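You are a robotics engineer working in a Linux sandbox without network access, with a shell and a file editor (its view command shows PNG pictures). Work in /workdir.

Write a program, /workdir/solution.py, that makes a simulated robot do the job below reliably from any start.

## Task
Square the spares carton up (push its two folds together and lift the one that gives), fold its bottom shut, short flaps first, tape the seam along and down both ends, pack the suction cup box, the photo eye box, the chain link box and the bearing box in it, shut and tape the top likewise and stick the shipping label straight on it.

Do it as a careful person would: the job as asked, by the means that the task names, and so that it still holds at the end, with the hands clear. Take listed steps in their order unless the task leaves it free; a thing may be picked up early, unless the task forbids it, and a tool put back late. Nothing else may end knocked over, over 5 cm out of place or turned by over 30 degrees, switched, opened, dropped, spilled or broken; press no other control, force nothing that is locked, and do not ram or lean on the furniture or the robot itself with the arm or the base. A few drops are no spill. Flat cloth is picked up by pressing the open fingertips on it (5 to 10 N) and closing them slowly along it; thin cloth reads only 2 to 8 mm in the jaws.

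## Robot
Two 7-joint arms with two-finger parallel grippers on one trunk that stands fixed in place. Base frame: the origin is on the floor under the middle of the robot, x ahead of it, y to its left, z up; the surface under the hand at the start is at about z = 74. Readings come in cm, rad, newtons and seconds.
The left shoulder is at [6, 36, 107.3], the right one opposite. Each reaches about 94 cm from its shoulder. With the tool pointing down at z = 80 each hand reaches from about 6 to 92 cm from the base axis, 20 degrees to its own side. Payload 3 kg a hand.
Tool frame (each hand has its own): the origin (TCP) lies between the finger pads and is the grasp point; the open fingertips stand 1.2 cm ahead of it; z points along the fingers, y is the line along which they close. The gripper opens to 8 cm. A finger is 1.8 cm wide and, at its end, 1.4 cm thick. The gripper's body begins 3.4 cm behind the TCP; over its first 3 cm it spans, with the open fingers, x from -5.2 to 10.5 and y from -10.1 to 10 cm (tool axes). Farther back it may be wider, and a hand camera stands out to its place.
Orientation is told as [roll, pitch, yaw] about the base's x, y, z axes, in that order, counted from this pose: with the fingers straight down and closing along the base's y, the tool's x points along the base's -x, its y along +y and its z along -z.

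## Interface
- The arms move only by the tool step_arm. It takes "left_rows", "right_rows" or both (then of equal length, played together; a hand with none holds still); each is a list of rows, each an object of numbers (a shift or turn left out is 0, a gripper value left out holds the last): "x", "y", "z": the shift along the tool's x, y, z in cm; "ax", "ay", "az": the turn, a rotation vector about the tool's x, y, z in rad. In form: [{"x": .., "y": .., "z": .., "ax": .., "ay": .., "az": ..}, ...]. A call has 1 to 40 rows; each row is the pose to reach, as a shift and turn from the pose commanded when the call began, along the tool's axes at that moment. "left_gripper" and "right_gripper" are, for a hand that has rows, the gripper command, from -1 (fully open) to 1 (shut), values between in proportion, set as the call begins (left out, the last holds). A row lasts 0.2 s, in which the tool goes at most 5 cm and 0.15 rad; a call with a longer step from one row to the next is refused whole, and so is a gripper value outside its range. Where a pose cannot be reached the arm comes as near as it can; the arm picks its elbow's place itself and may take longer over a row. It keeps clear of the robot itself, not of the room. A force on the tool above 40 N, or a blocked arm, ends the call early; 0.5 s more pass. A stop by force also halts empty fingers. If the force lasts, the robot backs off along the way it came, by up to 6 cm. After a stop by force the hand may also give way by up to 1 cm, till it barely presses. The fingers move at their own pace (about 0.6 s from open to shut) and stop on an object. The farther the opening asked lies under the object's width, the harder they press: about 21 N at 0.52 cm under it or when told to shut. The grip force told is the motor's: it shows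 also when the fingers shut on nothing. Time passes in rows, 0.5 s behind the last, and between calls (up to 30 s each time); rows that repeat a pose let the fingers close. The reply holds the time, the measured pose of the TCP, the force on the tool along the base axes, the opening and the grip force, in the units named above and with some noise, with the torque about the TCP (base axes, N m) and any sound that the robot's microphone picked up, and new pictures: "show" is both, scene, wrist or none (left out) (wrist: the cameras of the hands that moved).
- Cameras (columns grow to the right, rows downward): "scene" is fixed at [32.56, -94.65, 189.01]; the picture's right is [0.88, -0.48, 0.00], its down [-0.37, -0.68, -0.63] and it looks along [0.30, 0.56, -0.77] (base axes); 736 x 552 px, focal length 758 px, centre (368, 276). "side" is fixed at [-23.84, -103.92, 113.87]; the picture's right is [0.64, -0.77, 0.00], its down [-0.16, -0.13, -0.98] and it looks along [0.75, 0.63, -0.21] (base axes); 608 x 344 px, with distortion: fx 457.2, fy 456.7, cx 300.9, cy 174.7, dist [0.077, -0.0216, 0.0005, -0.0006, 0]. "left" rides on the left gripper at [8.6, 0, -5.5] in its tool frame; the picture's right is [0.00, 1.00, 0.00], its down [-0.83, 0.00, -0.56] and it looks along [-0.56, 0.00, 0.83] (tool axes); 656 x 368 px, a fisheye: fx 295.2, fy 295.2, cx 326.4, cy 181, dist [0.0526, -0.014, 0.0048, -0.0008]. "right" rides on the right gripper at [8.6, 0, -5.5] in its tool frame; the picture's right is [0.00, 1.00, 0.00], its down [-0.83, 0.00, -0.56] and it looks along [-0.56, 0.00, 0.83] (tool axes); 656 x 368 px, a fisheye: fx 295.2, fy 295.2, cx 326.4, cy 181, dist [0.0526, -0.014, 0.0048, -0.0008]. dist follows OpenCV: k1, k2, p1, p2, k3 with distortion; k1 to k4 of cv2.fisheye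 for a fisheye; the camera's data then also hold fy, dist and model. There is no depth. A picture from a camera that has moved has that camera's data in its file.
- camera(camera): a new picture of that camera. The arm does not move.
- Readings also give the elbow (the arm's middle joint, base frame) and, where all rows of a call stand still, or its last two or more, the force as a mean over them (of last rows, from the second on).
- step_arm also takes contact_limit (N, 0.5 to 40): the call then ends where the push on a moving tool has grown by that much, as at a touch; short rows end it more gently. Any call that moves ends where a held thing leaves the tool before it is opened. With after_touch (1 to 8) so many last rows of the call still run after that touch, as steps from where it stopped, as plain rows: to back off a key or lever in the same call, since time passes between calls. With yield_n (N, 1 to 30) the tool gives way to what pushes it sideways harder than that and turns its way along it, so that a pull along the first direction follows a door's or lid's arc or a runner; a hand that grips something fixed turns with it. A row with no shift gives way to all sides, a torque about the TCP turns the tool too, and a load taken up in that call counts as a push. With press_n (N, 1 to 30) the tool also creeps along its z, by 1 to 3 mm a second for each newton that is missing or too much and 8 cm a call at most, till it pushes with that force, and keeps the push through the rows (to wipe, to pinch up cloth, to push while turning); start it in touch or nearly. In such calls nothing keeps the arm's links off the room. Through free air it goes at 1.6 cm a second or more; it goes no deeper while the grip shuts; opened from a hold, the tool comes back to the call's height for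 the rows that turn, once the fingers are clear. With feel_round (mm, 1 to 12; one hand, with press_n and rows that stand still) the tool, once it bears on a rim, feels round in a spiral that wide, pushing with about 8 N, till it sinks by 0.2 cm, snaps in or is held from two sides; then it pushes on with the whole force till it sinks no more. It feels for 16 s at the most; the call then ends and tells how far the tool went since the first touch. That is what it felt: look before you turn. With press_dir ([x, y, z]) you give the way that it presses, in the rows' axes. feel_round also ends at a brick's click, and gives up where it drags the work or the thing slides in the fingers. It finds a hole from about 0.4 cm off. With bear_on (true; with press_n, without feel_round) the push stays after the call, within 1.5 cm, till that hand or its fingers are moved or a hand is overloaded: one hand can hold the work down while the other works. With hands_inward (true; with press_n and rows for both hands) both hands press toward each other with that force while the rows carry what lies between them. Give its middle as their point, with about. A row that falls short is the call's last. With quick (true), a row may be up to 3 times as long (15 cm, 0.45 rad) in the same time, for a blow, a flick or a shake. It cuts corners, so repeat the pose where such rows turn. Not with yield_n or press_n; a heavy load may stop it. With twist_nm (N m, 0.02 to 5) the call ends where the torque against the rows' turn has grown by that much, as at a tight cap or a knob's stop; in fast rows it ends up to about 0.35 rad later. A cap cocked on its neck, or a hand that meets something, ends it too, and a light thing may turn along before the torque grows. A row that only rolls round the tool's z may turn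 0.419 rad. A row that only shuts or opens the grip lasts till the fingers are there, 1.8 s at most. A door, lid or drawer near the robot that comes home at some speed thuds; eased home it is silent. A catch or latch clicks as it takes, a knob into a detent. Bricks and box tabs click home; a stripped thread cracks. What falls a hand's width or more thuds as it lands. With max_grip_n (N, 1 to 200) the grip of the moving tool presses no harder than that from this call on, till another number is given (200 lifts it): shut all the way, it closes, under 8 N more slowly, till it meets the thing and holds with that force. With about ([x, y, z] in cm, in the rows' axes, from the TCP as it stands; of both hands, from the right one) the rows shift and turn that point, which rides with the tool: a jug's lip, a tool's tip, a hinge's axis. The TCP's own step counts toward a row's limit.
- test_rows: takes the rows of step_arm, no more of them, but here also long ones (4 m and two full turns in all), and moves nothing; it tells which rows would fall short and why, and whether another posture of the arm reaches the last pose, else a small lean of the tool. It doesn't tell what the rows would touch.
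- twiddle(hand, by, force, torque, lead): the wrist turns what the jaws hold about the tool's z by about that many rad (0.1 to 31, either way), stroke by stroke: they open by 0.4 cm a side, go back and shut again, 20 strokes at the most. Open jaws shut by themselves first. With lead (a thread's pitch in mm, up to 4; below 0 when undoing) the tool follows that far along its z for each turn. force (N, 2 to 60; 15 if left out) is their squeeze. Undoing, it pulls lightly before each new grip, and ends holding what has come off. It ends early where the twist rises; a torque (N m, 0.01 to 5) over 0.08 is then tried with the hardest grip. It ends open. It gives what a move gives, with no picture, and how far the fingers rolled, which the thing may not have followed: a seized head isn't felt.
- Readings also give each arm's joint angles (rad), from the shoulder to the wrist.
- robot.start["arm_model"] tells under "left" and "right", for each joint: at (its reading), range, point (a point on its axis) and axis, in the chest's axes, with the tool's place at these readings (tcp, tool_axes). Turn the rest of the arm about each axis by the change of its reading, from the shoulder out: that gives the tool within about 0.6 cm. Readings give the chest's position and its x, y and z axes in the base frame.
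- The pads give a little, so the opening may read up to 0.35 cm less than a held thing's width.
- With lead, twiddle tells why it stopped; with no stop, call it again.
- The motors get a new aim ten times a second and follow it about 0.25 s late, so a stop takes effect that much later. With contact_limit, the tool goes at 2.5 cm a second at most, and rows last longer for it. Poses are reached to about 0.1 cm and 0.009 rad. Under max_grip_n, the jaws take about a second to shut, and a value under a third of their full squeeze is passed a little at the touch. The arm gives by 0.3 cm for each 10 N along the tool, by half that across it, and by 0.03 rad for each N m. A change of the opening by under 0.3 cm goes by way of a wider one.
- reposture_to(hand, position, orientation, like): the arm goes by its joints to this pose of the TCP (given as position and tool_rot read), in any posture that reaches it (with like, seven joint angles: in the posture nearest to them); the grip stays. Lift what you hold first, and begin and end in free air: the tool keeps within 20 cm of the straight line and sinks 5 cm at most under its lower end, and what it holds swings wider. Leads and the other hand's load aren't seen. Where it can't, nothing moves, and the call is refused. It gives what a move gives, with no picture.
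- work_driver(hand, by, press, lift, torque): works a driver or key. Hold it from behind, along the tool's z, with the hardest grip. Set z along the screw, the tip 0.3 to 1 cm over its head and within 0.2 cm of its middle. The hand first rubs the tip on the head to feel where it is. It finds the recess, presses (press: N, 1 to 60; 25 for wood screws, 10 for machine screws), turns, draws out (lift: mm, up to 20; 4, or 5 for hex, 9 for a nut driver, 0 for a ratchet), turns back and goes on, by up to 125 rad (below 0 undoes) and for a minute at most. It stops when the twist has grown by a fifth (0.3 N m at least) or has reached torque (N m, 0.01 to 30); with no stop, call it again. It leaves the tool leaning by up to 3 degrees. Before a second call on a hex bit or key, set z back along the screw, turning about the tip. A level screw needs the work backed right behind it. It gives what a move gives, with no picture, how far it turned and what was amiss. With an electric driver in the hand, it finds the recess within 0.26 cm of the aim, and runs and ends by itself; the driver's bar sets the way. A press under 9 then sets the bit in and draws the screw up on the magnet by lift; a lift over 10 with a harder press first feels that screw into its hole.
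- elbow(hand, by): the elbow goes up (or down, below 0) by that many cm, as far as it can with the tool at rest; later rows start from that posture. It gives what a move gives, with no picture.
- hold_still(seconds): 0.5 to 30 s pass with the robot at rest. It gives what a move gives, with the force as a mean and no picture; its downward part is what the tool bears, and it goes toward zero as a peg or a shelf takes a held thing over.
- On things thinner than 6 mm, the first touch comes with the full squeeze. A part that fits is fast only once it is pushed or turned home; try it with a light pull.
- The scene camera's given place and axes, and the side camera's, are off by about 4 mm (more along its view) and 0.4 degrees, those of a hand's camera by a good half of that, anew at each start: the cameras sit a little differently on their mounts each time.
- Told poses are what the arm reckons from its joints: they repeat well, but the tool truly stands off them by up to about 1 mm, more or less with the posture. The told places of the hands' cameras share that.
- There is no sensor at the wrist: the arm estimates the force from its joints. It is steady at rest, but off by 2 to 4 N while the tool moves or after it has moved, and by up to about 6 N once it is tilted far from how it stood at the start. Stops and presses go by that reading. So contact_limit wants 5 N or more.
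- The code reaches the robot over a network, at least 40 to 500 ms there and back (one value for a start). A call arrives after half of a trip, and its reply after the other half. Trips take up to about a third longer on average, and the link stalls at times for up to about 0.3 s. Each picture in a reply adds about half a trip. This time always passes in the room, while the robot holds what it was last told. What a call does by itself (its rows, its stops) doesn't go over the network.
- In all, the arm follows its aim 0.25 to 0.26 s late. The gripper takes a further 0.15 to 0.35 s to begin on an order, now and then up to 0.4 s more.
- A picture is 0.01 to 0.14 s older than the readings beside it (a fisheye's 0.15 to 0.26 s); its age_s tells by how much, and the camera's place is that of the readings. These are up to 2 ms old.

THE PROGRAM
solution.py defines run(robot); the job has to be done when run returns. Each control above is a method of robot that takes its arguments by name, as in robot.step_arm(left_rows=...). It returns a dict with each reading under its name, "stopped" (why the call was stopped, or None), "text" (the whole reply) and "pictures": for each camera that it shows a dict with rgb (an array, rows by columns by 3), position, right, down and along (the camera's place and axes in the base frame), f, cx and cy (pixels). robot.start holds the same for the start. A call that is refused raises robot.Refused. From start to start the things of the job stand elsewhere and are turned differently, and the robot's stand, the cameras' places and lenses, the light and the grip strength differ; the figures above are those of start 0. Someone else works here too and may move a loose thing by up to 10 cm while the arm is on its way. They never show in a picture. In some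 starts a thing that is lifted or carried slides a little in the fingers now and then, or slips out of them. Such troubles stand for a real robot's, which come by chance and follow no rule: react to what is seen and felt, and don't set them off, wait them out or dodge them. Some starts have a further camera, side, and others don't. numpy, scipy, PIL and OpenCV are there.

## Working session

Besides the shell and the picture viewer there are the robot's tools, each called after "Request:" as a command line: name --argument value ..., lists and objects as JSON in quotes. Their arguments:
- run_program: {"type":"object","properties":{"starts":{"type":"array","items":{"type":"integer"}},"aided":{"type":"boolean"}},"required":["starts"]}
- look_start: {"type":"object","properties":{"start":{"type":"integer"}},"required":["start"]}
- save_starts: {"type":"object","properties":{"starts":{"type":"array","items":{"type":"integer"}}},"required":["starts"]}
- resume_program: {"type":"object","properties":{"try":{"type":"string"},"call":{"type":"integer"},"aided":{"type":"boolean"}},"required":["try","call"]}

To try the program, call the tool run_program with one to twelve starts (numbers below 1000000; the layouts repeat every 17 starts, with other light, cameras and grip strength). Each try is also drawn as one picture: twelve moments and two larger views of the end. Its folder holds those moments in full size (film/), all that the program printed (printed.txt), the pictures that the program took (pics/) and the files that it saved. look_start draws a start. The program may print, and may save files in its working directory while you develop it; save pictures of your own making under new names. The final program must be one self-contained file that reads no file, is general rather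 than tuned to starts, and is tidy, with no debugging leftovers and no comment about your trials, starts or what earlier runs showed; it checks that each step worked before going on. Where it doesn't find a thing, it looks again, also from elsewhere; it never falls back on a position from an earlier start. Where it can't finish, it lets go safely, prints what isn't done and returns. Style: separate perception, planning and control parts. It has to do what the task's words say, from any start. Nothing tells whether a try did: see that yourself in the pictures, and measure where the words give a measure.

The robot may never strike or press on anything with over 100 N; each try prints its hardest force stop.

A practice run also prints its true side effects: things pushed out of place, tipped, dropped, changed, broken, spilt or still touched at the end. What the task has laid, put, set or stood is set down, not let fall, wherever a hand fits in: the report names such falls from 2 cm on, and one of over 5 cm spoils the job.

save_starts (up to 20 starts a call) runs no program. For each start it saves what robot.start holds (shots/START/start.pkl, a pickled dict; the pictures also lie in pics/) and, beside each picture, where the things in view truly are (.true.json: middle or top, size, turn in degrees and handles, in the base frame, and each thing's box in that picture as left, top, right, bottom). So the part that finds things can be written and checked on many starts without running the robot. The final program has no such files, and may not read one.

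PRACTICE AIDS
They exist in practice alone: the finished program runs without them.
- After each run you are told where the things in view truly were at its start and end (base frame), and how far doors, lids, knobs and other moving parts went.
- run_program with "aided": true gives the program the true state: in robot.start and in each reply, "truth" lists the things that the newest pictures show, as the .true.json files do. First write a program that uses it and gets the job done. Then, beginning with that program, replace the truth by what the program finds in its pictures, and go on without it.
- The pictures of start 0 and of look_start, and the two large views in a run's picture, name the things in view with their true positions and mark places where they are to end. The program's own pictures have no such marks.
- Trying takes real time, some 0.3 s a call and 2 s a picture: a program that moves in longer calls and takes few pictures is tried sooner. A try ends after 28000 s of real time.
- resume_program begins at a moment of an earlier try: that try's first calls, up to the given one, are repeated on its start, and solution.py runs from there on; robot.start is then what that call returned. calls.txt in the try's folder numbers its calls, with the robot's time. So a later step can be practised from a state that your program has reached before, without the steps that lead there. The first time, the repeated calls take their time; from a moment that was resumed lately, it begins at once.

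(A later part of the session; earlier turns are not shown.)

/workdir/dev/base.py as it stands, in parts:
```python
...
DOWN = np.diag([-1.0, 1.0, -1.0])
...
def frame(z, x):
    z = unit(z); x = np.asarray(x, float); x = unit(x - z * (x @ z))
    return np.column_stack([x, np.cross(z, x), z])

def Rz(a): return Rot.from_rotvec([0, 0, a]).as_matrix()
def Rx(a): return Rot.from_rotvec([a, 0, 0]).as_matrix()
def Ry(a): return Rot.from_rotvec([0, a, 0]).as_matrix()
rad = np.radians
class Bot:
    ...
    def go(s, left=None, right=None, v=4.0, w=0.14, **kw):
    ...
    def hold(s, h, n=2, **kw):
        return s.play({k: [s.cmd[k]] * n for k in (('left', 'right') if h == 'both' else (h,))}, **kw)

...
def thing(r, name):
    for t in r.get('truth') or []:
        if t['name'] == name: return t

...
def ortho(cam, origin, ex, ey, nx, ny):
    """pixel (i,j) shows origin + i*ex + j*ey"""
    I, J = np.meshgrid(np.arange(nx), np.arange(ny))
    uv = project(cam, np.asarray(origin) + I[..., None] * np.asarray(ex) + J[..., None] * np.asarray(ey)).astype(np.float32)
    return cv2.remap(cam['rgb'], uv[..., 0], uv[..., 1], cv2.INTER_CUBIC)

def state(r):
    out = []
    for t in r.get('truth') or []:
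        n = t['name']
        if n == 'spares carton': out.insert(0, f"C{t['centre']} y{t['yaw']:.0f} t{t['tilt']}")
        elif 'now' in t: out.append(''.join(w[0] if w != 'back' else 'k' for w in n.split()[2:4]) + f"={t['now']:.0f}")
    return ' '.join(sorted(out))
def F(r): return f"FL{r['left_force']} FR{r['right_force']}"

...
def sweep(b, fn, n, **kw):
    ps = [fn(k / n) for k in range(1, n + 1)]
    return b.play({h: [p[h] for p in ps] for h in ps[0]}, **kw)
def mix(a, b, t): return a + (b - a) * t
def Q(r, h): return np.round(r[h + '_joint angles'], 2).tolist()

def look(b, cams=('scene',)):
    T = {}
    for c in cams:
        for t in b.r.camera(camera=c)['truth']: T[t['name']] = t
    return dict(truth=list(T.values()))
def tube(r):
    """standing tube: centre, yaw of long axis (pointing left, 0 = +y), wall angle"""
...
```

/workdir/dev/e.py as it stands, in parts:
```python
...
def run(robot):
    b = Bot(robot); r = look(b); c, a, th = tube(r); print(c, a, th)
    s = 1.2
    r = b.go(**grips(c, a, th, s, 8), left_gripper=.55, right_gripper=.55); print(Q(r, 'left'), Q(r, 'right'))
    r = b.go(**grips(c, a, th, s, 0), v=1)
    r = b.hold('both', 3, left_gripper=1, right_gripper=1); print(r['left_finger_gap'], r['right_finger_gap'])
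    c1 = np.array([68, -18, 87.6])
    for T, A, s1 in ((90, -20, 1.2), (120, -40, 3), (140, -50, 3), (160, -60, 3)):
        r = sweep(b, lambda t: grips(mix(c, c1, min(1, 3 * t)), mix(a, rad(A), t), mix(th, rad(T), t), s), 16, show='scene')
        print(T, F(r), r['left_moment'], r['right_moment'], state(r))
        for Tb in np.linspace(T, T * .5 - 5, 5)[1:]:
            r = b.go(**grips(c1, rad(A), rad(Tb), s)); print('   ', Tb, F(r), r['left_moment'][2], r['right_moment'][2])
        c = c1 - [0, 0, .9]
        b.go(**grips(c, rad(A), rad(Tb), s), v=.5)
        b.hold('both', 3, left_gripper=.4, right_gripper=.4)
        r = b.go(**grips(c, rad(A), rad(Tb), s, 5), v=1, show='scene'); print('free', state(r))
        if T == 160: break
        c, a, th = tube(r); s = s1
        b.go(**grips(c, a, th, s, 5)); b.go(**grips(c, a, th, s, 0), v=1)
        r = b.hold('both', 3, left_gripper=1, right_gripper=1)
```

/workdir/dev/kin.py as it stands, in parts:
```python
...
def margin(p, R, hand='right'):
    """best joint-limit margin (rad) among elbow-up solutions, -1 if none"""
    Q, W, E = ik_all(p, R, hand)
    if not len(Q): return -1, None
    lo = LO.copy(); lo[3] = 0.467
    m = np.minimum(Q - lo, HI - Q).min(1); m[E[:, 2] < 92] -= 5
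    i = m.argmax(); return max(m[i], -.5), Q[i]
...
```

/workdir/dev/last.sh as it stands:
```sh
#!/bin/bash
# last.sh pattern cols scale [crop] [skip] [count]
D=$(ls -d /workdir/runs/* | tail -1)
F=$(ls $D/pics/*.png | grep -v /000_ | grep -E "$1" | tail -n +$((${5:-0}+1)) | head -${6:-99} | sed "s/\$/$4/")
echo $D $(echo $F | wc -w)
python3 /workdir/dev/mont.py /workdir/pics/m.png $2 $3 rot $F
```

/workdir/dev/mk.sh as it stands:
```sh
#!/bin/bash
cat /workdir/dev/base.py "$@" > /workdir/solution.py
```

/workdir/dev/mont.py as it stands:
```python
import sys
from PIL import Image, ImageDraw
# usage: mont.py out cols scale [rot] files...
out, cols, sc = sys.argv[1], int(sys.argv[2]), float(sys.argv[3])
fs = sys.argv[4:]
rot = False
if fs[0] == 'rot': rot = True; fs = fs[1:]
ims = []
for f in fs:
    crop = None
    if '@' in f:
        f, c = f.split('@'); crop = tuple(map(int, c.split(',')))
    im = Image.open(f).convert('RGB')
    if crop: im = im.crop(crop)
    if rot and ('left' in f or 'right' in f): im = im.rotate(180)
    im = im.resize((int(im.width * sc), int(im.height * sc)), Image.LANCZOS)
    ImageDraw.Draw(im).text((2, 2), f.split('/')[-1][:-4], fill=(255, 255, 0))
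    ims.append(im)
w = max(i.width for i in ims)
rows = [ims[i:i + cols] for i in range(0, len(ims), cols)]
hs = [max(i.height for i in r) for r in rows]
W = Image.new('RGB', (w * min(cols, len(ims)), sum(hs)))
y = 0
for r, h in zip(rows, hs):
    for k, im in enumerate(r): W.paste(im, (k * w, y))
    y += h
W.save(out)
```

Request:
resume_program --try "014_start11" --call 28 --aided true

```text
start 11: the program ran to its end; ended at 132 s after 13 calls; force stops 0; side effects: none; picture: runs/016_start11/film.png
truly, at the start (base frame, cm): spares carton middle [65.8, -13.3, 74.2], turned -81.0 degrees; suction cup box middle [63.2, 10.0, 75.8], turned 8.0 degrees; spares carton inside top [61.4, -14.0, 81.8], turned -81.0 degrees; photo eye box middle [76.2, 8.7, 75.5], turned 68.0 degrees; chain link box middle [61.4, 20.9, 75.3], turned 42.0 degrees; bearing box middle [90.1, -10.8, 75.7], turned 54.0 degrees; shipping label middle [88.7, 12.9, 81.5], turned -115.0 degrees; spares carton back bottom flap middle [59.4, -29.5, 75.1], turned to 0.0 degrees (shut 90.0, open 0.0); spares carton right bottom flap middle [60.3, -32.9, 74.4], turned to -0.0 degrees (shut 90.0, open 0.0); spares carton back wall middle [68.1, -28.1, 75.1], turned to 178.0 degrees (shut 90.0, open 0.0); spares carton right wall middle [68.7, -31.5, 74.4], turned to 2.0 degrees (shut 90.0, open 0.0); spares carton front bottom flap middle [57.0, -14.6, 74.2], turned to 0.0 degrees (shut 90.0, open 0.0); spares carton back top flap middle [76.9, -26.7, 75.1], turned to 0.0 degrees (shut 90.0, open 0.0); spares carton right top flap middle [77.1, -30.2, 74.4], turned to -0.0 degrees (shut 90.0, open 0.0); spares carton left bottom flap middle [56.9, -11.1, 74.8], turned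 to 0.0 degrees (shut 90.0, open 0.0); spares carton left wall middle [65.2, -9.8, 74.8], turned to 2.0 degrees (shut 90.0, open 0.0)
truly, at the end (base frame, cm): spares carton middle [65.4, -10.9, 86.6], turned -111.0 degrees; suction cup box middle [63.2, 10.0, 75.8], turned 8.0 degrees; spares carton inside top [72.6, -13.7, 91.1], turned -111.0 degrees; photo eye box middle [76.2, 8.7, 75.5], turned 68.0 degrees; chain link box middle [61.4, 20.9, 75.3], turned 42.0 degrees; bearing box middle [90.1, -10.8, 75.7], turned 54.0 degrees; shipping label middle [88.7, 12.9, 81.5], turned -115.0 degrees; spares carton left bottom flap middle [72.4, -7.7, 95.1], turned to -1.1 degrees (shut 90.0, open 0.0); spares carton right bottom flap middle [63.9, -28.4, 95.1], turned to -1.2 degrees (shut 90.0, open 0.0); spares carton front bottom flap middle [65.4, -10.9, 95.5], turned to 0.1 degrees (shut 90.0, open 0.0); spares carton back bottom flap middle [70.9, -25.1, 95.5], turned to 0.1 degrees (shut 90.0, open 0.0); spares carton left wall middle [72.3, -7.7, 86.6], turned to 41.2 degrees (shut 90.0, open 0.0); spares carton right wall middle [64.0, -28.4, 86.6], turned to 41.2 degrees (shut 90.0, open 0.0); spares carton back wall middle [70.9, -25.1, 86.6], turned to 138.8 degrees (shut 90.0, open 0.0); spares carton left top flap middle [72.4, -7.7, 78.2], turned to -1.4 degrees (shut 90.0, open 0.0); spares carton right top flap middle [64.0, -28.3, 78.2], turned to 0.7 degrees (shut 90.0, open 0.0)
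truly, parts that move: spares carton back bottom flap turns from 90 (shut) to 0 (open) degrees: 0 at the start, 0 to 0.1 on the way, 0.1 at the end; spares carton right bottom flap turns from 90 (shut) to 0 (open) degrees: -0 at the start, -4.8 to -0 on the way, -1.2 at the end; spares carton back wall turns from 90 (shut) to 0 (open) degrees: 178 at the start, 89.5 to 178 on the way, 138.8 at the end; spares carton right wall turns from 90 (shut) to 0 (open) degrees: 2 at the start, 2 to 90.5 on the way, 41.2 at the end; spares carton front bottom flap turns from 90 (shut) to 0 (open) degrees: 0 at the start, 0 to 0.1 on the way, 0.1 at the end; spares carton back top flap turns from 90 (shut) to 0 (open) degrees: 0 at the start, 0 to 0 on the way, 0 at the end; spares carton right top flap turns from 90 (shut) to 0 (open) degrees: -0 at the start, -0 to 0.7 on the way, 0.7 at the end; spares carton left bottom flap turns from 90 (shut) to 0 (open) degrees: 0 at the start, -4.8 to 0 on the way, -1.1 at the end
[ 59.17320946 -17.89504147  86.6       ] -0.15707963267948966 0.45553093477052004
[0.41, 0.53, 0.28, 1.39, -0.09, 1.29, -0.59] [0.03, -0.13, 0.08, 2.3, 0.03, 0.9, 1.36]
0.34 0.34
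90 FL[0.3, -0.5, -1.2] FR[2.7, 2.8, -1.7] [-0.27, 0.17, -0.12] [-0.17, -0.04, -0.02] C[60.9, -15.3, 87.6] y-111 t90 fb=0 kb=0 kw=90 lb=-5 lt=-1 lw=90 rb=-5 rt=1 rw=90
    77.5 FL[-0.8, -1.0, -2.6] FR[1.2, 1.5, -2.9] -0.12 0.12
    65.0 FL[-1.2, 1.2, -1.4] FR[1.0, -0.8, -2.1] -0.01 0.02
    52.5 FL[-1.3, 1.3, -1.9] FR[2.5, 1.6, -2.3] 0.0 0.0
    40.0 FL[1.3, 1.6, -1.2] FR[0.1, 0.3, -1.8] -0.12 0.04
131.2 left REACH ['row 4 (row 4: the arm is stretched; short by 1.1 cm and 0.0 rad)'] [0.5, 1.15, 0.2, 0.42, -0.13, 1.63, -0.63]
free C[65.4, -10.9, 86.6] y-111 t90 fb=0 kb=0 kw=139 lb=-1 lt=-1 lw=41 rb=-1 rt=1 rw=41
132.1 left REACH ['row 1 (row 1: the arm is stretched; short by 1.8 cm and 0.0 rad)'] [0.5, 1.14, 0.2, 0.43, -0.13, 1.63, -0.63]
```

```bash
cd /workdir && python3 - <<'E'
s=open('/workdir/dev/e.py').read()
s=s.replace("((90, -20, 1.2), (120, -40, 3), (140, -50, 3), (160, -60, 3))","((120, -40, 1), (140, -50, 1), (160, -60, 1))").replace("[68, -18, 87.6]","[64, -14, 87.6]")
s=s.replace("np.linspace(T, T * .5 - 5, 5)[1:]","np.linspace(T, T - 50, 3)[1:]").replace("left_gripper=.4, right_gripper=.4","left_gripper=0, right_gripper=0")
open('/workdir/dev/e.py','w').write(s)
E
dev/mk.sh dev/e.py
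```

```text
(no output)
```

Request:
resume_program --try "014_start11" --call 28 --aided true

```text
start 11: the program ran to its end; ended at 158 s after 26 calls; force stops 0; side effects: spares carton left bottom is still touched; spares carton right bottom is still touched; picture: runs/017_start11/film.png
truly, at the start (base frame, cm): spares carton middle [65.8, -13.3, 74.2], turned -81.0 degrees; suction cup box middle [63.2, 10.0, 75.8], turned 8.0 degrees; spares carton inside top [61.4, -14.0, 81.8], turned -81.0 degrees; photo eye box middle [76.2, 8.7, 75.5], turned 68.0 degrees; chain link box middle [61.4, 20.9, 75.3], turned 42.0 degrees; bearing box middle [90.1, -10.8, 75.7], turned 54.0 degrees; shipping label middle [88.7, 12.9, 81.5], turned -115.0 degrees; spares carton back bottom flap middle [59.4, -29.5, 75.1], turned to 0.0 degrees (shut 90.0, open 0.0); spares carton right bottom flap middle [60.3, -32.9, 74.4], turned to -0.0 degrees (shut 90.0, open 0.0); spares carton back wall middle [68.1, -28.1, 75.1], turned to 178.0 degrees (shut 90.0, open 0.0); spares carton right wall middle [68.7, -31.5, 74.4], turned to 2.0 degrees (shut 90.0, open 0.0); spares carton front bottom flap middle [57.0, -14.6, 74.2], turned to 0.0 degrees (shut 90.0, open 0.0); spares carton back top flap middle [76.9, -26.7, 75.1], turned to 0.0 degrees (shut 90.0, open 0.0); spares carton right top flap middle [77.1, -30.2, 74.4], turned to -0.0 degrees (shut 90.0, open 0.0); spares carton left bottom flap middle [56.9, -11.1, 74.8], turned to 0.0 degrees (shut 90.0, open 0.0); spares carton left wall middle [65.2, -9.8, 74.8], turned to 2.0 degrees (shut 90.0, open 0.0)
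truly, at the end (base frame, cm): spares carton middle [58.1, -9.0, 86.8], turned -149.0 degrees; suction cup box middle [63.2, 10.0, 75.8], turned 8.0 degrees; spares carton inside top [62.1, -15.6, 91.3], turned -149.0 degrees; photo eye box middle [76.2, 8.7, 75.5], turned 68.0 degrees; chain link box middle [61.4, 20.9, 75.3], turned 42.0 degrees; bearing box middle [90.1, -10.8, 75.7], turned 54.0 degrees; shipping label middle [88.7, 12.9, 81.5], turned -115.0 degrees; spares carton left bottom flap middle [73.7, -7.9, 95.6], turned to -4.9 degrees (shut 90.0, open 0.0); spares carton right bottom flap middle [54.3, -20.0, 95.2], turned to -3.2 degrees (shut 90.0, open 0.0); spares carton left wall middle [73.6, -8.0, 87.1], turned to 109.8 degrees (shut 90.0, open 0.0); spares carton right wall middle [54.6, -19.7, 86.7], turned to 109.8 degrees (shut 90.0, open 0.0); spares carton front bottom flap middle [58.0, -9.1, 95.7], turned to 0.1 degrees (shut 90.0, open 0.0); spares carton back bottom flap middle [69.9, -18.8, 95.8], turned to 0.1 degrees (shut 90.0, open 0.0); spares carton back wall middle [70.0, -18.7, 86.9], turned to 70.2 degrees (shut 90.0, open 0.0); spares carton left top flap middle [73.8, -7.9, 78.6], turned to -1.3 degrees (shut 90.0, open 0.0); spares carton right top flap middle [54.7, -19.6, 78.2], turned to 0.7 degrees (shut 90.0, open 0.0)
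truly, parts that move: spares carton back bottom flap turns from 90 (shut) to 0 (open) degrees: 0 at the start, 0 to 0.1 on the way, 0.1 at the end; spares carton right bottom flap turns from 90 (shut) to 0 (open) degrees: -0 at the start, -5.4 to -0 on the way, -3.2 at the end; spares carton back wall turns from 90 (shut) to 0 (open) degrees: 178 at the start, 45 to 178 on the way, 70.2 at the end; spares carton right wall turns from 90 (shut) to 0 (open) degrees: 2 at the start, 2 to 135 on the way, 109.8 at the end; spares carton front bottom flap turns from 90 (shut) to 0 (open) degrees: 0 at the start, 0 to 0.1 on the way, 0.1 at the end; spares carton back top flap turns from 90 (shut) to 0 (open) degrees: 0 at the start, 0 to 0 on the way, 0 at the end; spares carton right top flap turns from 90 (shut) to 0 (open) degrees: -0 at the start, -0 to 0.7 on the way, 0.7 at the end; spares carton left bottom flap turns from 90 (shut) to 0 (open) degrees: 0 at the start, -5.1 to 0 on the way, -4.9 at the end
[ 59.17320946 -17.89504147  86.6       ] -0.15707963267948966 0.45553093477052004
[0.41, 0.53, 0.28, 1.39, -0.09, 1.29, -0.59] [0.03, -0.13, 0.08, 2.3, 0.03, 0.9, 1.36]
0.34 0.34
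120 FL[-3.0, 0.3, -1.5] FR[3.7, 3.3, -1.6] [-0.37, -0.02, -0.17] [0.01, -0.2, -0.09] C[56.7, -12.5, 87.6] y-131 t90 fb=0 kb=0 kw=60 lb=-5 lt=-1 lw=120 rb=-5 rt=1 rw=120
    95.0 FL[-1.8, -0.8, -1.3] FR[1.1, 2.9, -1.2] -0.14 -0.06
    70.0 FL[-1.5, 0.3, -0.8] FR[1.7, 1.4, -2.6] 0.0 0.15
free C[60.3, -7.5, 86.6] y-131 t90 fb=0 kb=0 kw=110 lb=-1 lt=-1 lw=70 rb=-1 rt=1 rw=70
140 FL[-3.3, 2.4, -1.7] FR[3.4, -1.0, -0.5] [-0.13, -0.01, -0.29] [-0.04, -0.21, -0.06] C[56.4, -13.3, 87.7] y-139 t90 fb=0 kb=0 kw=45 lb=-4 lt=-1 lw=135 rb=-4 rt=1 rw=135
    115.0 FL[-1.5, 0.1, -0.9] FR[1.6, 2.1, -1.9] -0.1 0.04
    90.0 FL[-0.5, 0.7, -0.5] FR[0.0, 0.0, -2.5] -0.08 0.1
free C[59.2, -7.8, 86.6] y-139 t90 fb=0 kb=0 kw=91 lb=-1 lt=-1 lw=89 rb=-1 rt=1 rw=89
160 FL[-2.6, 6.3, -2.3] FR[1.5, -5.6, -1.2] [0.3, -0.27, -0.62] [-0.47, -0.14, -0.63] C[56.7, -12.1, 87.5] y-148 t90 fb=0 kb=0 kw=45 lb=-1 lt=-1 lw=135 rb=-1 rt=1 rw=135
    135.0 FL[-1.2, 0.3, -1.9] FR[0.0, -1.1, -0.9] 0.0 0.02
156.8 left REACH ['row 4 (row 4: the arm is stretched; short by 0.3 cm and 0.105 rad)'] [0.52, 1.08, 0.11, 0.6, -0.03, 1.46, -0.03]
    110.0 FL[-1.4, 0.7, -1.0] FR[0.4, 1.6, -2.8] -0.32 0.4
157.8 left REACH ['row 2 (row 2: the arm is stretched; short by 0.4 cm and 0.052 rad)'] [0.52, 1.19, 0.12, 0.41, -0.03, 1.54, -0.09]
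```

```bash
cd /workdir
tail -26 runs/017_start11/calls.txt | tr '\n' ';'; cat > dev/e.py <<'E'
def run(robot):
    b = Bot(robot); r = look(b); c, a, th = tube(r); print(c, a, th); C = Rz(a)
    P = lambda *v: c + C @ v
    RL = C @ Rx(rad(-15)) @ frame([0, 0, -1], [0, 1, 0]); RR = C @ Rx(rad(8)) @ frame([0, 0, -1], [-1, 0, 0])
    r = b.go(left=(P(-7.7, 8, 16), RL), right=(P(-3, -19, 17), RR), left_gripper=.2, right_gripper=-1); print(Q(r, 'left'), Q(r, 'right'))
    def tip(phi, rho):
        phi = rad(phi); e = 5.4 if phi < rad(98) else 4.0
        return (P(-3, -11.2 + rho * np.sin(phi) - .2 * np.cos(phi), 4.65 + rho * np.cos(phi) + .2 * np.sin(phi)) - RR @ [0, e, 1.2], RR)
    r = b.go(left=(P(-7.7, 8, 10.6), RL), right=tip(-12, 5.5), v=1)
    b.hold('left', 3, left_gripper=1)
    p0 = -12
    for T, rho in ((90, 4), (115, 3), (140, 2.2), (160, 2.2)):
        r = sweep(b, lambda t: dict(right=tip(mix(p0, T, t), mix(5.5 if p0 < 0 else 4, rho, t))), 14); r = b.hold('right', 3, show='both'); print(T, F(r), state(r))
        r = b.go(right=tip(25, 5.5), v=1, show='both'); print('free', state(r)); p0 = 25
E
dev/mk.sh dev/e.py
```

```text
29 112.3 s camera;30 114.9 s step_arm;31 117.3 s step_arm;32 118.9 s step_arm;33 122.7 s step_arm;34 124.3 s step_arm;35 125.7 s step_arm;36 126.7 s step_arm;37 128.3 s step_arm;38 130.2 s step_arm;39 131.2 s step_arm;40 133.0 s step_arm;41 134.6 s step_arm;42 138.4 s step_arm;43 139.9 s step_arm;44 141.2 s step_arm;45 142.2 s step_arm;46 144.0 s step_arm;47 145.9 s step_arm;48 146.7 s step_arm;49 148.5 s step_arm;50 150.1 s step_arm;51 153.9 s step_arm;52 155.4 s step_arm;53 156.8 s step_arm;54 157.8 s step_arm;
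```

Request:
resume_program --try "017_start11" --call 47 --aided true

```text
start 11: the program ran to its end; ended at 180 s after 16 calls; force stops 0; side effects: spares carton front bottom is still touched; picture: runs/018_start11/film.png
truly, at the start (base frame, cm): spares carton middle [65.8, -13.3, 74.2], turned -81.0 degrees; suction cup box middle [63.2, 10.0, 75.8], turned 8.0 degrees; spares carton inside top [61.4, -14.0, 81.8], turned -81.0 degrees; photo eye box middle [76.2, 8.7, 75.5], turned 68.0 degrees; chain link box middle [61.4, 20.9, 75.3], turned 42.0 degrees; bearing box middle [90.1, -10.8, 75.7], turned 54.0 degrees; shipping label middle [88.7, 12.9, 81.5], turned -115.0 degrees; spares carton back bottom flap middle [59.4, -29.5, 75.1], turned to 0.0 degrees (shut 90.0, open 0.0); spares carton right bottom flap middle [60.3, -32.9, 74.4], turned to -0.0 degrees (shut 90.0, open 0.0); spares carton back wall middle [68.1, -28.1, 75.1], turned to 178.0 degrees (shut 90.0, open 0.0); spares carton right wall middle [68.7, -31.5, 74.4], turned to 2.0 degrees (shut 90.0, open 0.0); spares carton front bottom flap middle [57.0, -14.6, 74.2], turned to 0.0 degrees (shut 90.0, open 0.0); spares carton back top flap middle [76.9, -26.7, 75.1], turned to 0.0 degrees (shut 90.0, open 0.0); spares carton right top flap middle [77.1, -30.2, 74.4], turned to -0.0 degrees (shut 90.0, open 0.0); spares carton left bottom flap middle [56.9, -11.1, 74.8], turned to 0.0 degrees (shut 90.0, open 0.0); spares carton left wall middle [65.2, -9.8, 74.8], turned to 2.0 degrees (shut 90.0, open 0.0)
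truly, at the end (base frame, cm): spares carton middle [59.2, -7.8, 86.7], turned -139.0 degrees; suction cup box middle [63.2, 10.0, 75.8], turned 8.0 degrees; spares carton inside top [64.2, -13.5, 91.1], turned -139.0 degrees; photo eye box middle [76.2, 8.7, 75.5], turned 68.0 degrees; chain link box middle [61.4, 20.9, 75.3], turned 42.0 degrees; bearing box middle [90.1, -10.8, 75.7], turned 54.0 degrees; shipping label middle [88.7, 12.9, 81.5], turned -115.0 degrees; spares carton front bottom flap middle [59.2, -7.8, 95.6], turned to 0.1 degrees (shut 90.0, open 0.0); spares carton left bottom flap middle [72.4, -6.4, 95.1], turned to -0.8 degrees (shut 90.0, open 0.0); spares carton right bottom flap middle [58.4, -18.9, 92.5], turned to 72.7 degrees (shut 90.0, open 0.0); spares carton right wall middle [55.5, -21.2, 86.7], turned to 87.0 degrees (shut 90.0, open 0.0); spares carton left wall middle [72.4, -6.5, 86.6], turned to 87.0 degrees (shut 90.0, open 0.0); spares carton back bottom flap middle [68.8, -19.9, 95.6], turned to -1.5 degrees (shut 90.0, open 0.0); spares carton right top flap middle [55.5, -21.1, 78.2], turned to 0.6 degrees (shut 90.0, open 0.0); spares carton back wall middle [68.7, -19.8, 86.7], turned to 93.0 degrees (shut 90.0, open 0.0); spares carton front top flap middle [59.2, -7.8, 77.8], turned to 0.5 degrees (shut 90.0, open 0.0)
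truly, parts that move: spares carton back bottom flap turns from 90 (shut) to 0 (open) degrees: 0 at the start, -1.5 to 0.1 on the way, -1.5 at the end; spares carton right bottom flap turns from 90 (shut) to 0 (open) degrees: -0 at the start, -5.4 to 124.4 on the way, 72.7 at the end; spares carton back wall turns from 90 (shut) to 0 (open) degrees: 178 at the start, 45 to 178 on the way, 93 at the end; spares carton right wall turns from 90 (shut) to 0 (open) degrees: 2 at the start, 2 to 135 on the way, 87 at the end; spares carton front bottom flap turns from 90 (shut) to 0 (open) degrees: 0 at the start, -0.1 to 0.2 on the way, 0.1 at the end; spares carton back top flap turns from 90 (shut) to 0 (open) degrees: 0 at the start, 0 to 0 on the way, 0 at the end; spares carton right top flap turns from 90 (shut) to 0 (open) degrees: -0 at the start, -0 to 0.7 on the way, 0.6 at the end; spares carton left bottom flap turns from 90 (shut) to 0 (open) degrees: 0 at the start, -5.1 to 0 on the way, -0.8 at the end
[ 64.12240227 -13.68203927  86.6       ] -0.8552113334772214 1.551597705022959
[0.19, 0.64, 0.45, 1.32, -0.02, 1.31, -1.85] [0.11, -0.36, 0.15, 2.57, 0.16, 0.81, 1.01]
90 FL[-1.2, 0.0, -0.3] FR[2.8, 1.0, 7.2] C[59.2, -7.7, 86.7] y-139 t90 fb=0 ft=1 kb=0 kw=93 lb=-1 lw=87 rb=83 rt=1 rw=87
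free C[59.2, -7.8, 86.7] y-139 t90 fb=0 ft=1 kb=0 kw=93 lb=-1 lw=87 rb=44 rt=1 rw=87
115 FL[2.2, 1.5, 1.3] FR[0.8, 0.0, 3.7] C[59.3, -7.7, 86.7] y-139 t90 fb=0 ft=1 kb=-2 kw=92 lb=-1 lw=88 rb=110 rt=1 rw=88
free C[59.2, -7.7, 86.6] y-139 t90 fb=0 ft=1 kb=-2 kw=94 lb=-1 lw=86 rb=59 rt=1 rw=86
140 FL[-1.1, -3.3, -0.4] FR[5.0, 5.9, 9.3] C[59.0, -8.0, 86.7] y-139 t90 fb=-0 ft=1 kb=-2 kw=93 lb=-1 lw=87 rb=116 rt=1 rw=87
free C[59.2, -7.7, 86.6] y-139 t90 fb=0 ft=1 kb=-2 kw=93 lb=-1 lw=87 rb=67 rt=1 rw=87
160 FL[-5.7, -4.1, 1.1] FR[10.4, 12.2, 7.9] C[58.8, -8.2, 86.6] y-139 t90 fb=-0 ft=0 kb=-2 kw=93 lb=-1 lw=87 rb=124 rt=1 rw=87
free C[59.2, -7.8, 86.7] y-139 t90 fb=0 ft=0 kb=-2 kw=93 lb=-1 lw=87 rb=73 rt=1 rw=87
```

```bash
cd /workdir; dev/last.sh 'scene|right' 4 0.6 "" 0 8
```

```text
/workdir/runs/018_start11 8
```

View /workdir/pics/m.png

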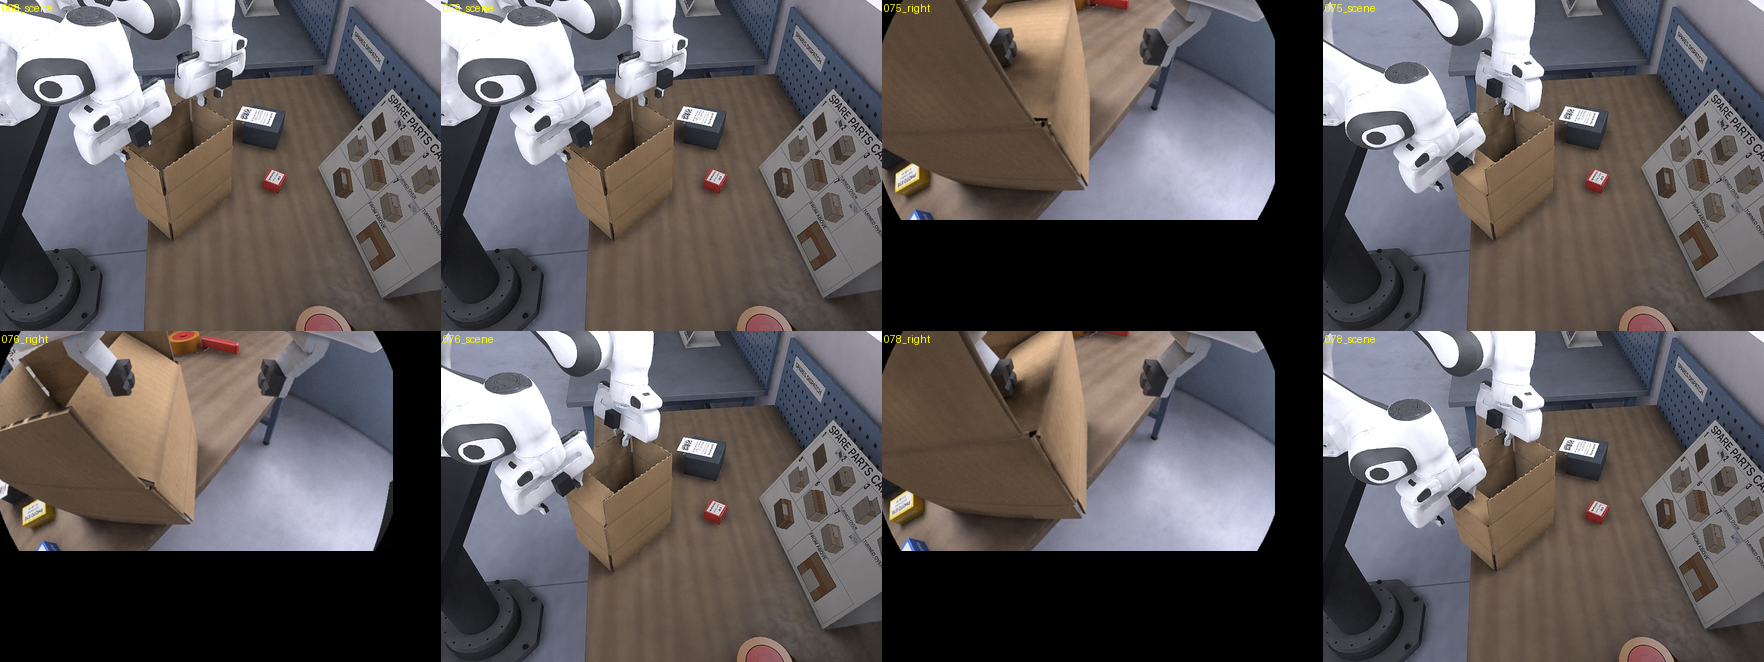

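```bash
cd /workdir
cd dev && cat > t2.py <<'E'
from base import *
ims=[]
for s in range(17):
    d=pickle.load(open(f'../shots/{s}/start.pkl','rb')); k=3.2
    out=None
    for n in ('side','left','right','scene'):
        cam=d['pictures'][n]
        if n=='side': continue
        o=ortho(cam,[125,50,74],[0,-1/k,0],[-1/k,0,0],int(135*k),int(78*k))
        if out is None: out=o
        else:
            m=(o.sum(2)>30)&((o.min(2)<190)|(out.sum(2)<30)|(n!='scene')); out[m]=o[m]
    for x in range(50,125,10): cv2.line(out,(0,int((125-x)*k)),(8 if x!=70 else 999,int((125-x)*k)),(0,255,255),1)
    for y in (0,-20): cv2.line(out,(int((50-y)*k),0),(int((50-y)*k),999),(0,255,255),1)
    cv2.putText(out,str(s),(10,20),0,.7,(255,255,0),2); ims.append(out)
ims+=[ims[0]*0]*3
cv2.imwrite('../pics/m.png',np.vstack([np.hstack(ims[i:i+4]) for i in range(0,20,4)])[...,::-1])
E
python3 t2.py
```

```text
(no output)
```

View /workdir/pics/m.png

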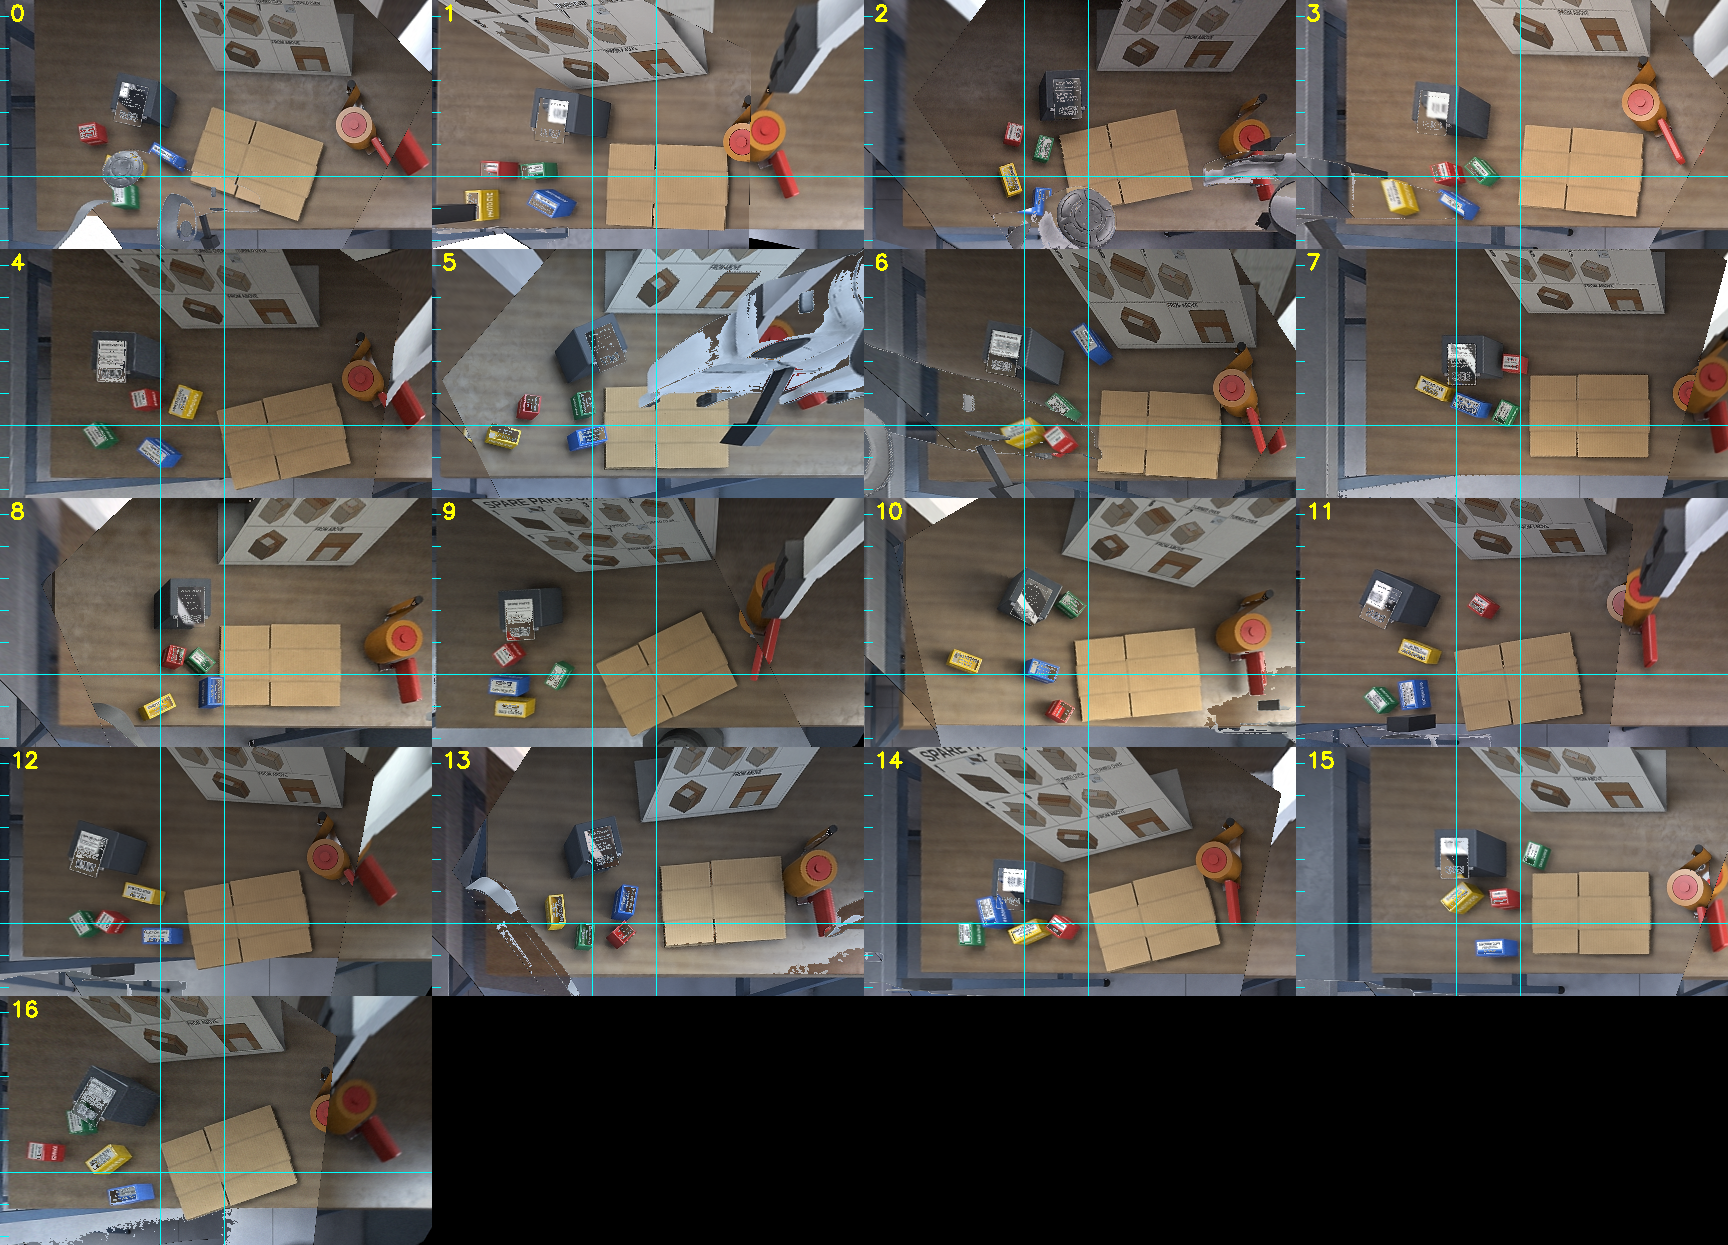

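```bash
cd /workdir/dev && cat > t1.py <<'E'
from kin import *
np.set_printoptions(precision=2, suppress=True, linewidth=160)
be=rad(37); RG=frame([np.sin(be),0,-np.cos(be)],[-1,0,0]); pg=np.array([-7.5,-1.7,0]); ROL=np.array([14.15,-5.05,0])
def gun(roller,T,p):
    x=-np.array([0,0,np.cos(p)])-T*np.sin(p); G=frame(np.cross([0,0,1],T),x)
    return roller+G@(pg-ROL), G@RG
for az in (90,120,150,180,210):
  T=Rz(rad(az))@[1,0,0]
  for top in (92,84.7):
    c=np.array([69,-15,top]); out=[];qs=[]
    for s,z,p in ((-12.6,-5,-10),(-12.6,1.2,0),(-8,1.2,20),(11,1.2,20),(12.6,0,50),(12.6,-5,70),(12.6,-5,30)):
        m,q=margin(*gun(c+s*T+[0,0,z],T,rad(p))); out.append(m); qs.append(q)
    print(az,top,np.array(out),qs[0],qs[-2])
E
python3 t1.py
```

```text
90 92 [0.87 0.88 0.97 1.27 0.81 0.33 1.16] [-1.47  0.72  1.48  2.17 -1.86  0.32 -1.72] [ 1.31  1.39 -1.01  0.8  -0.4   1.21 -2.67]
90 84.7 [0.7  0.88 0.93 1.25 0.82 0.14 1.15] [-1.4   0.98  1.42  2.19 -2.16  0.48 -1.63] [ 1.24  1.57 -1.1   0.61 -0.26  1.26 -2.64]
120 92 [0.58 0.72 1.01 0.94 0.98 1.06 0.94] [-1.16  1.12  1.41  1.85 -1.04  0.37 -3.07] [ 1.25  0.47 -0.26  1.97 -1.73  1.02 -1.98]
120 84.7 [0.58 0.78 0.92 0.92 0.98 1.08 0.95] [ 0.62  0.53 -0.71  1.82  1.7   0.74  1.5 ] [ 1.17  0.61 -0.17  1.93 -1.78  1.07 -1.86]
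150 92 [0.43 0.52 0.95 0.69 0.5  0.37 0.64] [ 0.54  0.93 -0.99  1.19  1.7   1.44  1.65] [-0.46 -0.21  1.42  2.64 -2.49  0.81 -1.43]
150 84.7 [0.52 0.63 1.05 0.72 0.31 0.38 0.46] [ 0.6   1.07 -1.08  1.25  1.87  1.46  1.56] [ 2.25  0.6  -1.19  2.57 -2.48  0.77 -1.03]
180 92 [-1.   -1.    1.15  0.68  0.4   0.14  0.4 ] None [-1.67  1.17  1.62  2.89  2.72  0.3  -2.21]
180 84.7 [-1.    0.27  1.26  0.61  0.34  0.22  0.38] None [-1.58  1.39  1.21  2.81  2.62  0.29 -2.55]
210 92 [-1.   -1.    0.87  1.07  0.55  0.38  0.79] None [ 1.15  1.19 -1.64  2.65  1.68  2.59 -0.94]
210 84.7 [-1.   -1.    0.96  0.99  0.5   0.43  0.74] None [ 1.02  1.07 -1.39  2.61  1.68  2.4  -1.09]
```

```bash
cd /workdir && cat > dev/gun.py <<'E'

be=rad(37); RG=frame([np.sin(be),0,-np.cos(be)],[-1,0,0]); pg=np.array([-7.2,-1.7,0]); ROL=np.array([14.15,-5.05,0])
def gun(roller,T,p):
    p = rad(p); x=-np.array([0,0,np.cos(p)])-T*np.sin(p); G=frame(np.cross([0,0,1],T),x)
    return roller+G@(pg-ROL), G@RG
def gs(r):
    g = thing(r, 'red tape gun')
    return f"F{r['right_force']} M{r['right_moment']} g{r['right_finger_gap']} " + (f"G{g['centre']} y{g['yaw']} t{g['tilt']}" if g else '')
E
cat > dev/e.py <<'E'
def run(robot):
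    b = Bot(robot)
    G = Rz(rad(-12)); c = np.array([85.7, -52.7, 76.9])
    RL = Rz(rad(-90)) @ Ry(rad(-10)) @ DOWN
    b.go(right=(c + G @ pg + [0, 0, 10], G @ RG), left=(np.array([70, -12, 80.]), RL), right_gripper=-.3)
    r = b.go(right=(c + G @ pg, G @ RG), v=1.5)
    r = b.hold('right', 4, right_gripper=1, show='scene'); print(gs(r))
    b.hold('left', 10, press_n=12, bear_on=True)
    T = np.array([-1., 0, 0])
    r = b.go(right=(c + G @ pg + [0, 0, 20], G @ RG), v=2, show='scene'); print(gs(r))
    r = b.go(right=gun(np.array([82, -29, 84]), T, 0), v=2, w=.1); print(Q(r, 'right'))
    r = b.go(right=gun(np.array([82, -29, 78.5]), T, 0), v=1)
    def rep(tag):
        r = b.hold('right', 3); r['truth'] = robot.camera(camera='left')['truth']; print(tag, gs(r), [t['name'] for t in r['truth'] if 'tape' in t['name']]); return r
    rep('air')
    r = b.go(right=gun(np.array([82, -29, 75]), T, 0), v=.2, contact_limit=6); r = rep('touch'); print(r['text'])
    z = (b.cmd['right'][0] - gun(np.zeros(3), T, 0)[0])[2] - .05; print(z)
    for x in (80, 76, 70):
        r = b.go(right=gun(np.array([x, -29, z]), T, 0), v=.5); print(gs(r)); rep(x)
    for x, dz, p in ((69, 1, 0), (66, 2, 0), (66, 2, -30), (65, 2, -50), (63, 3, -65)):
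        r = sweep(b, lambda t, s=b.cmd['right']: dict(right=(mix(s[0], gun(np.array([x, -29, z + dz]), T, p)[0], t), Slerp([0, 1], Rot.from_matrix([s[1], gun(0, T, p)[1]]))(t).as_matrix())), 10); print(gs(r)); rep((x, dz, p))
E
dev/mk.sh dev/gun.py dev/e.py
```

```text
(no output)
```

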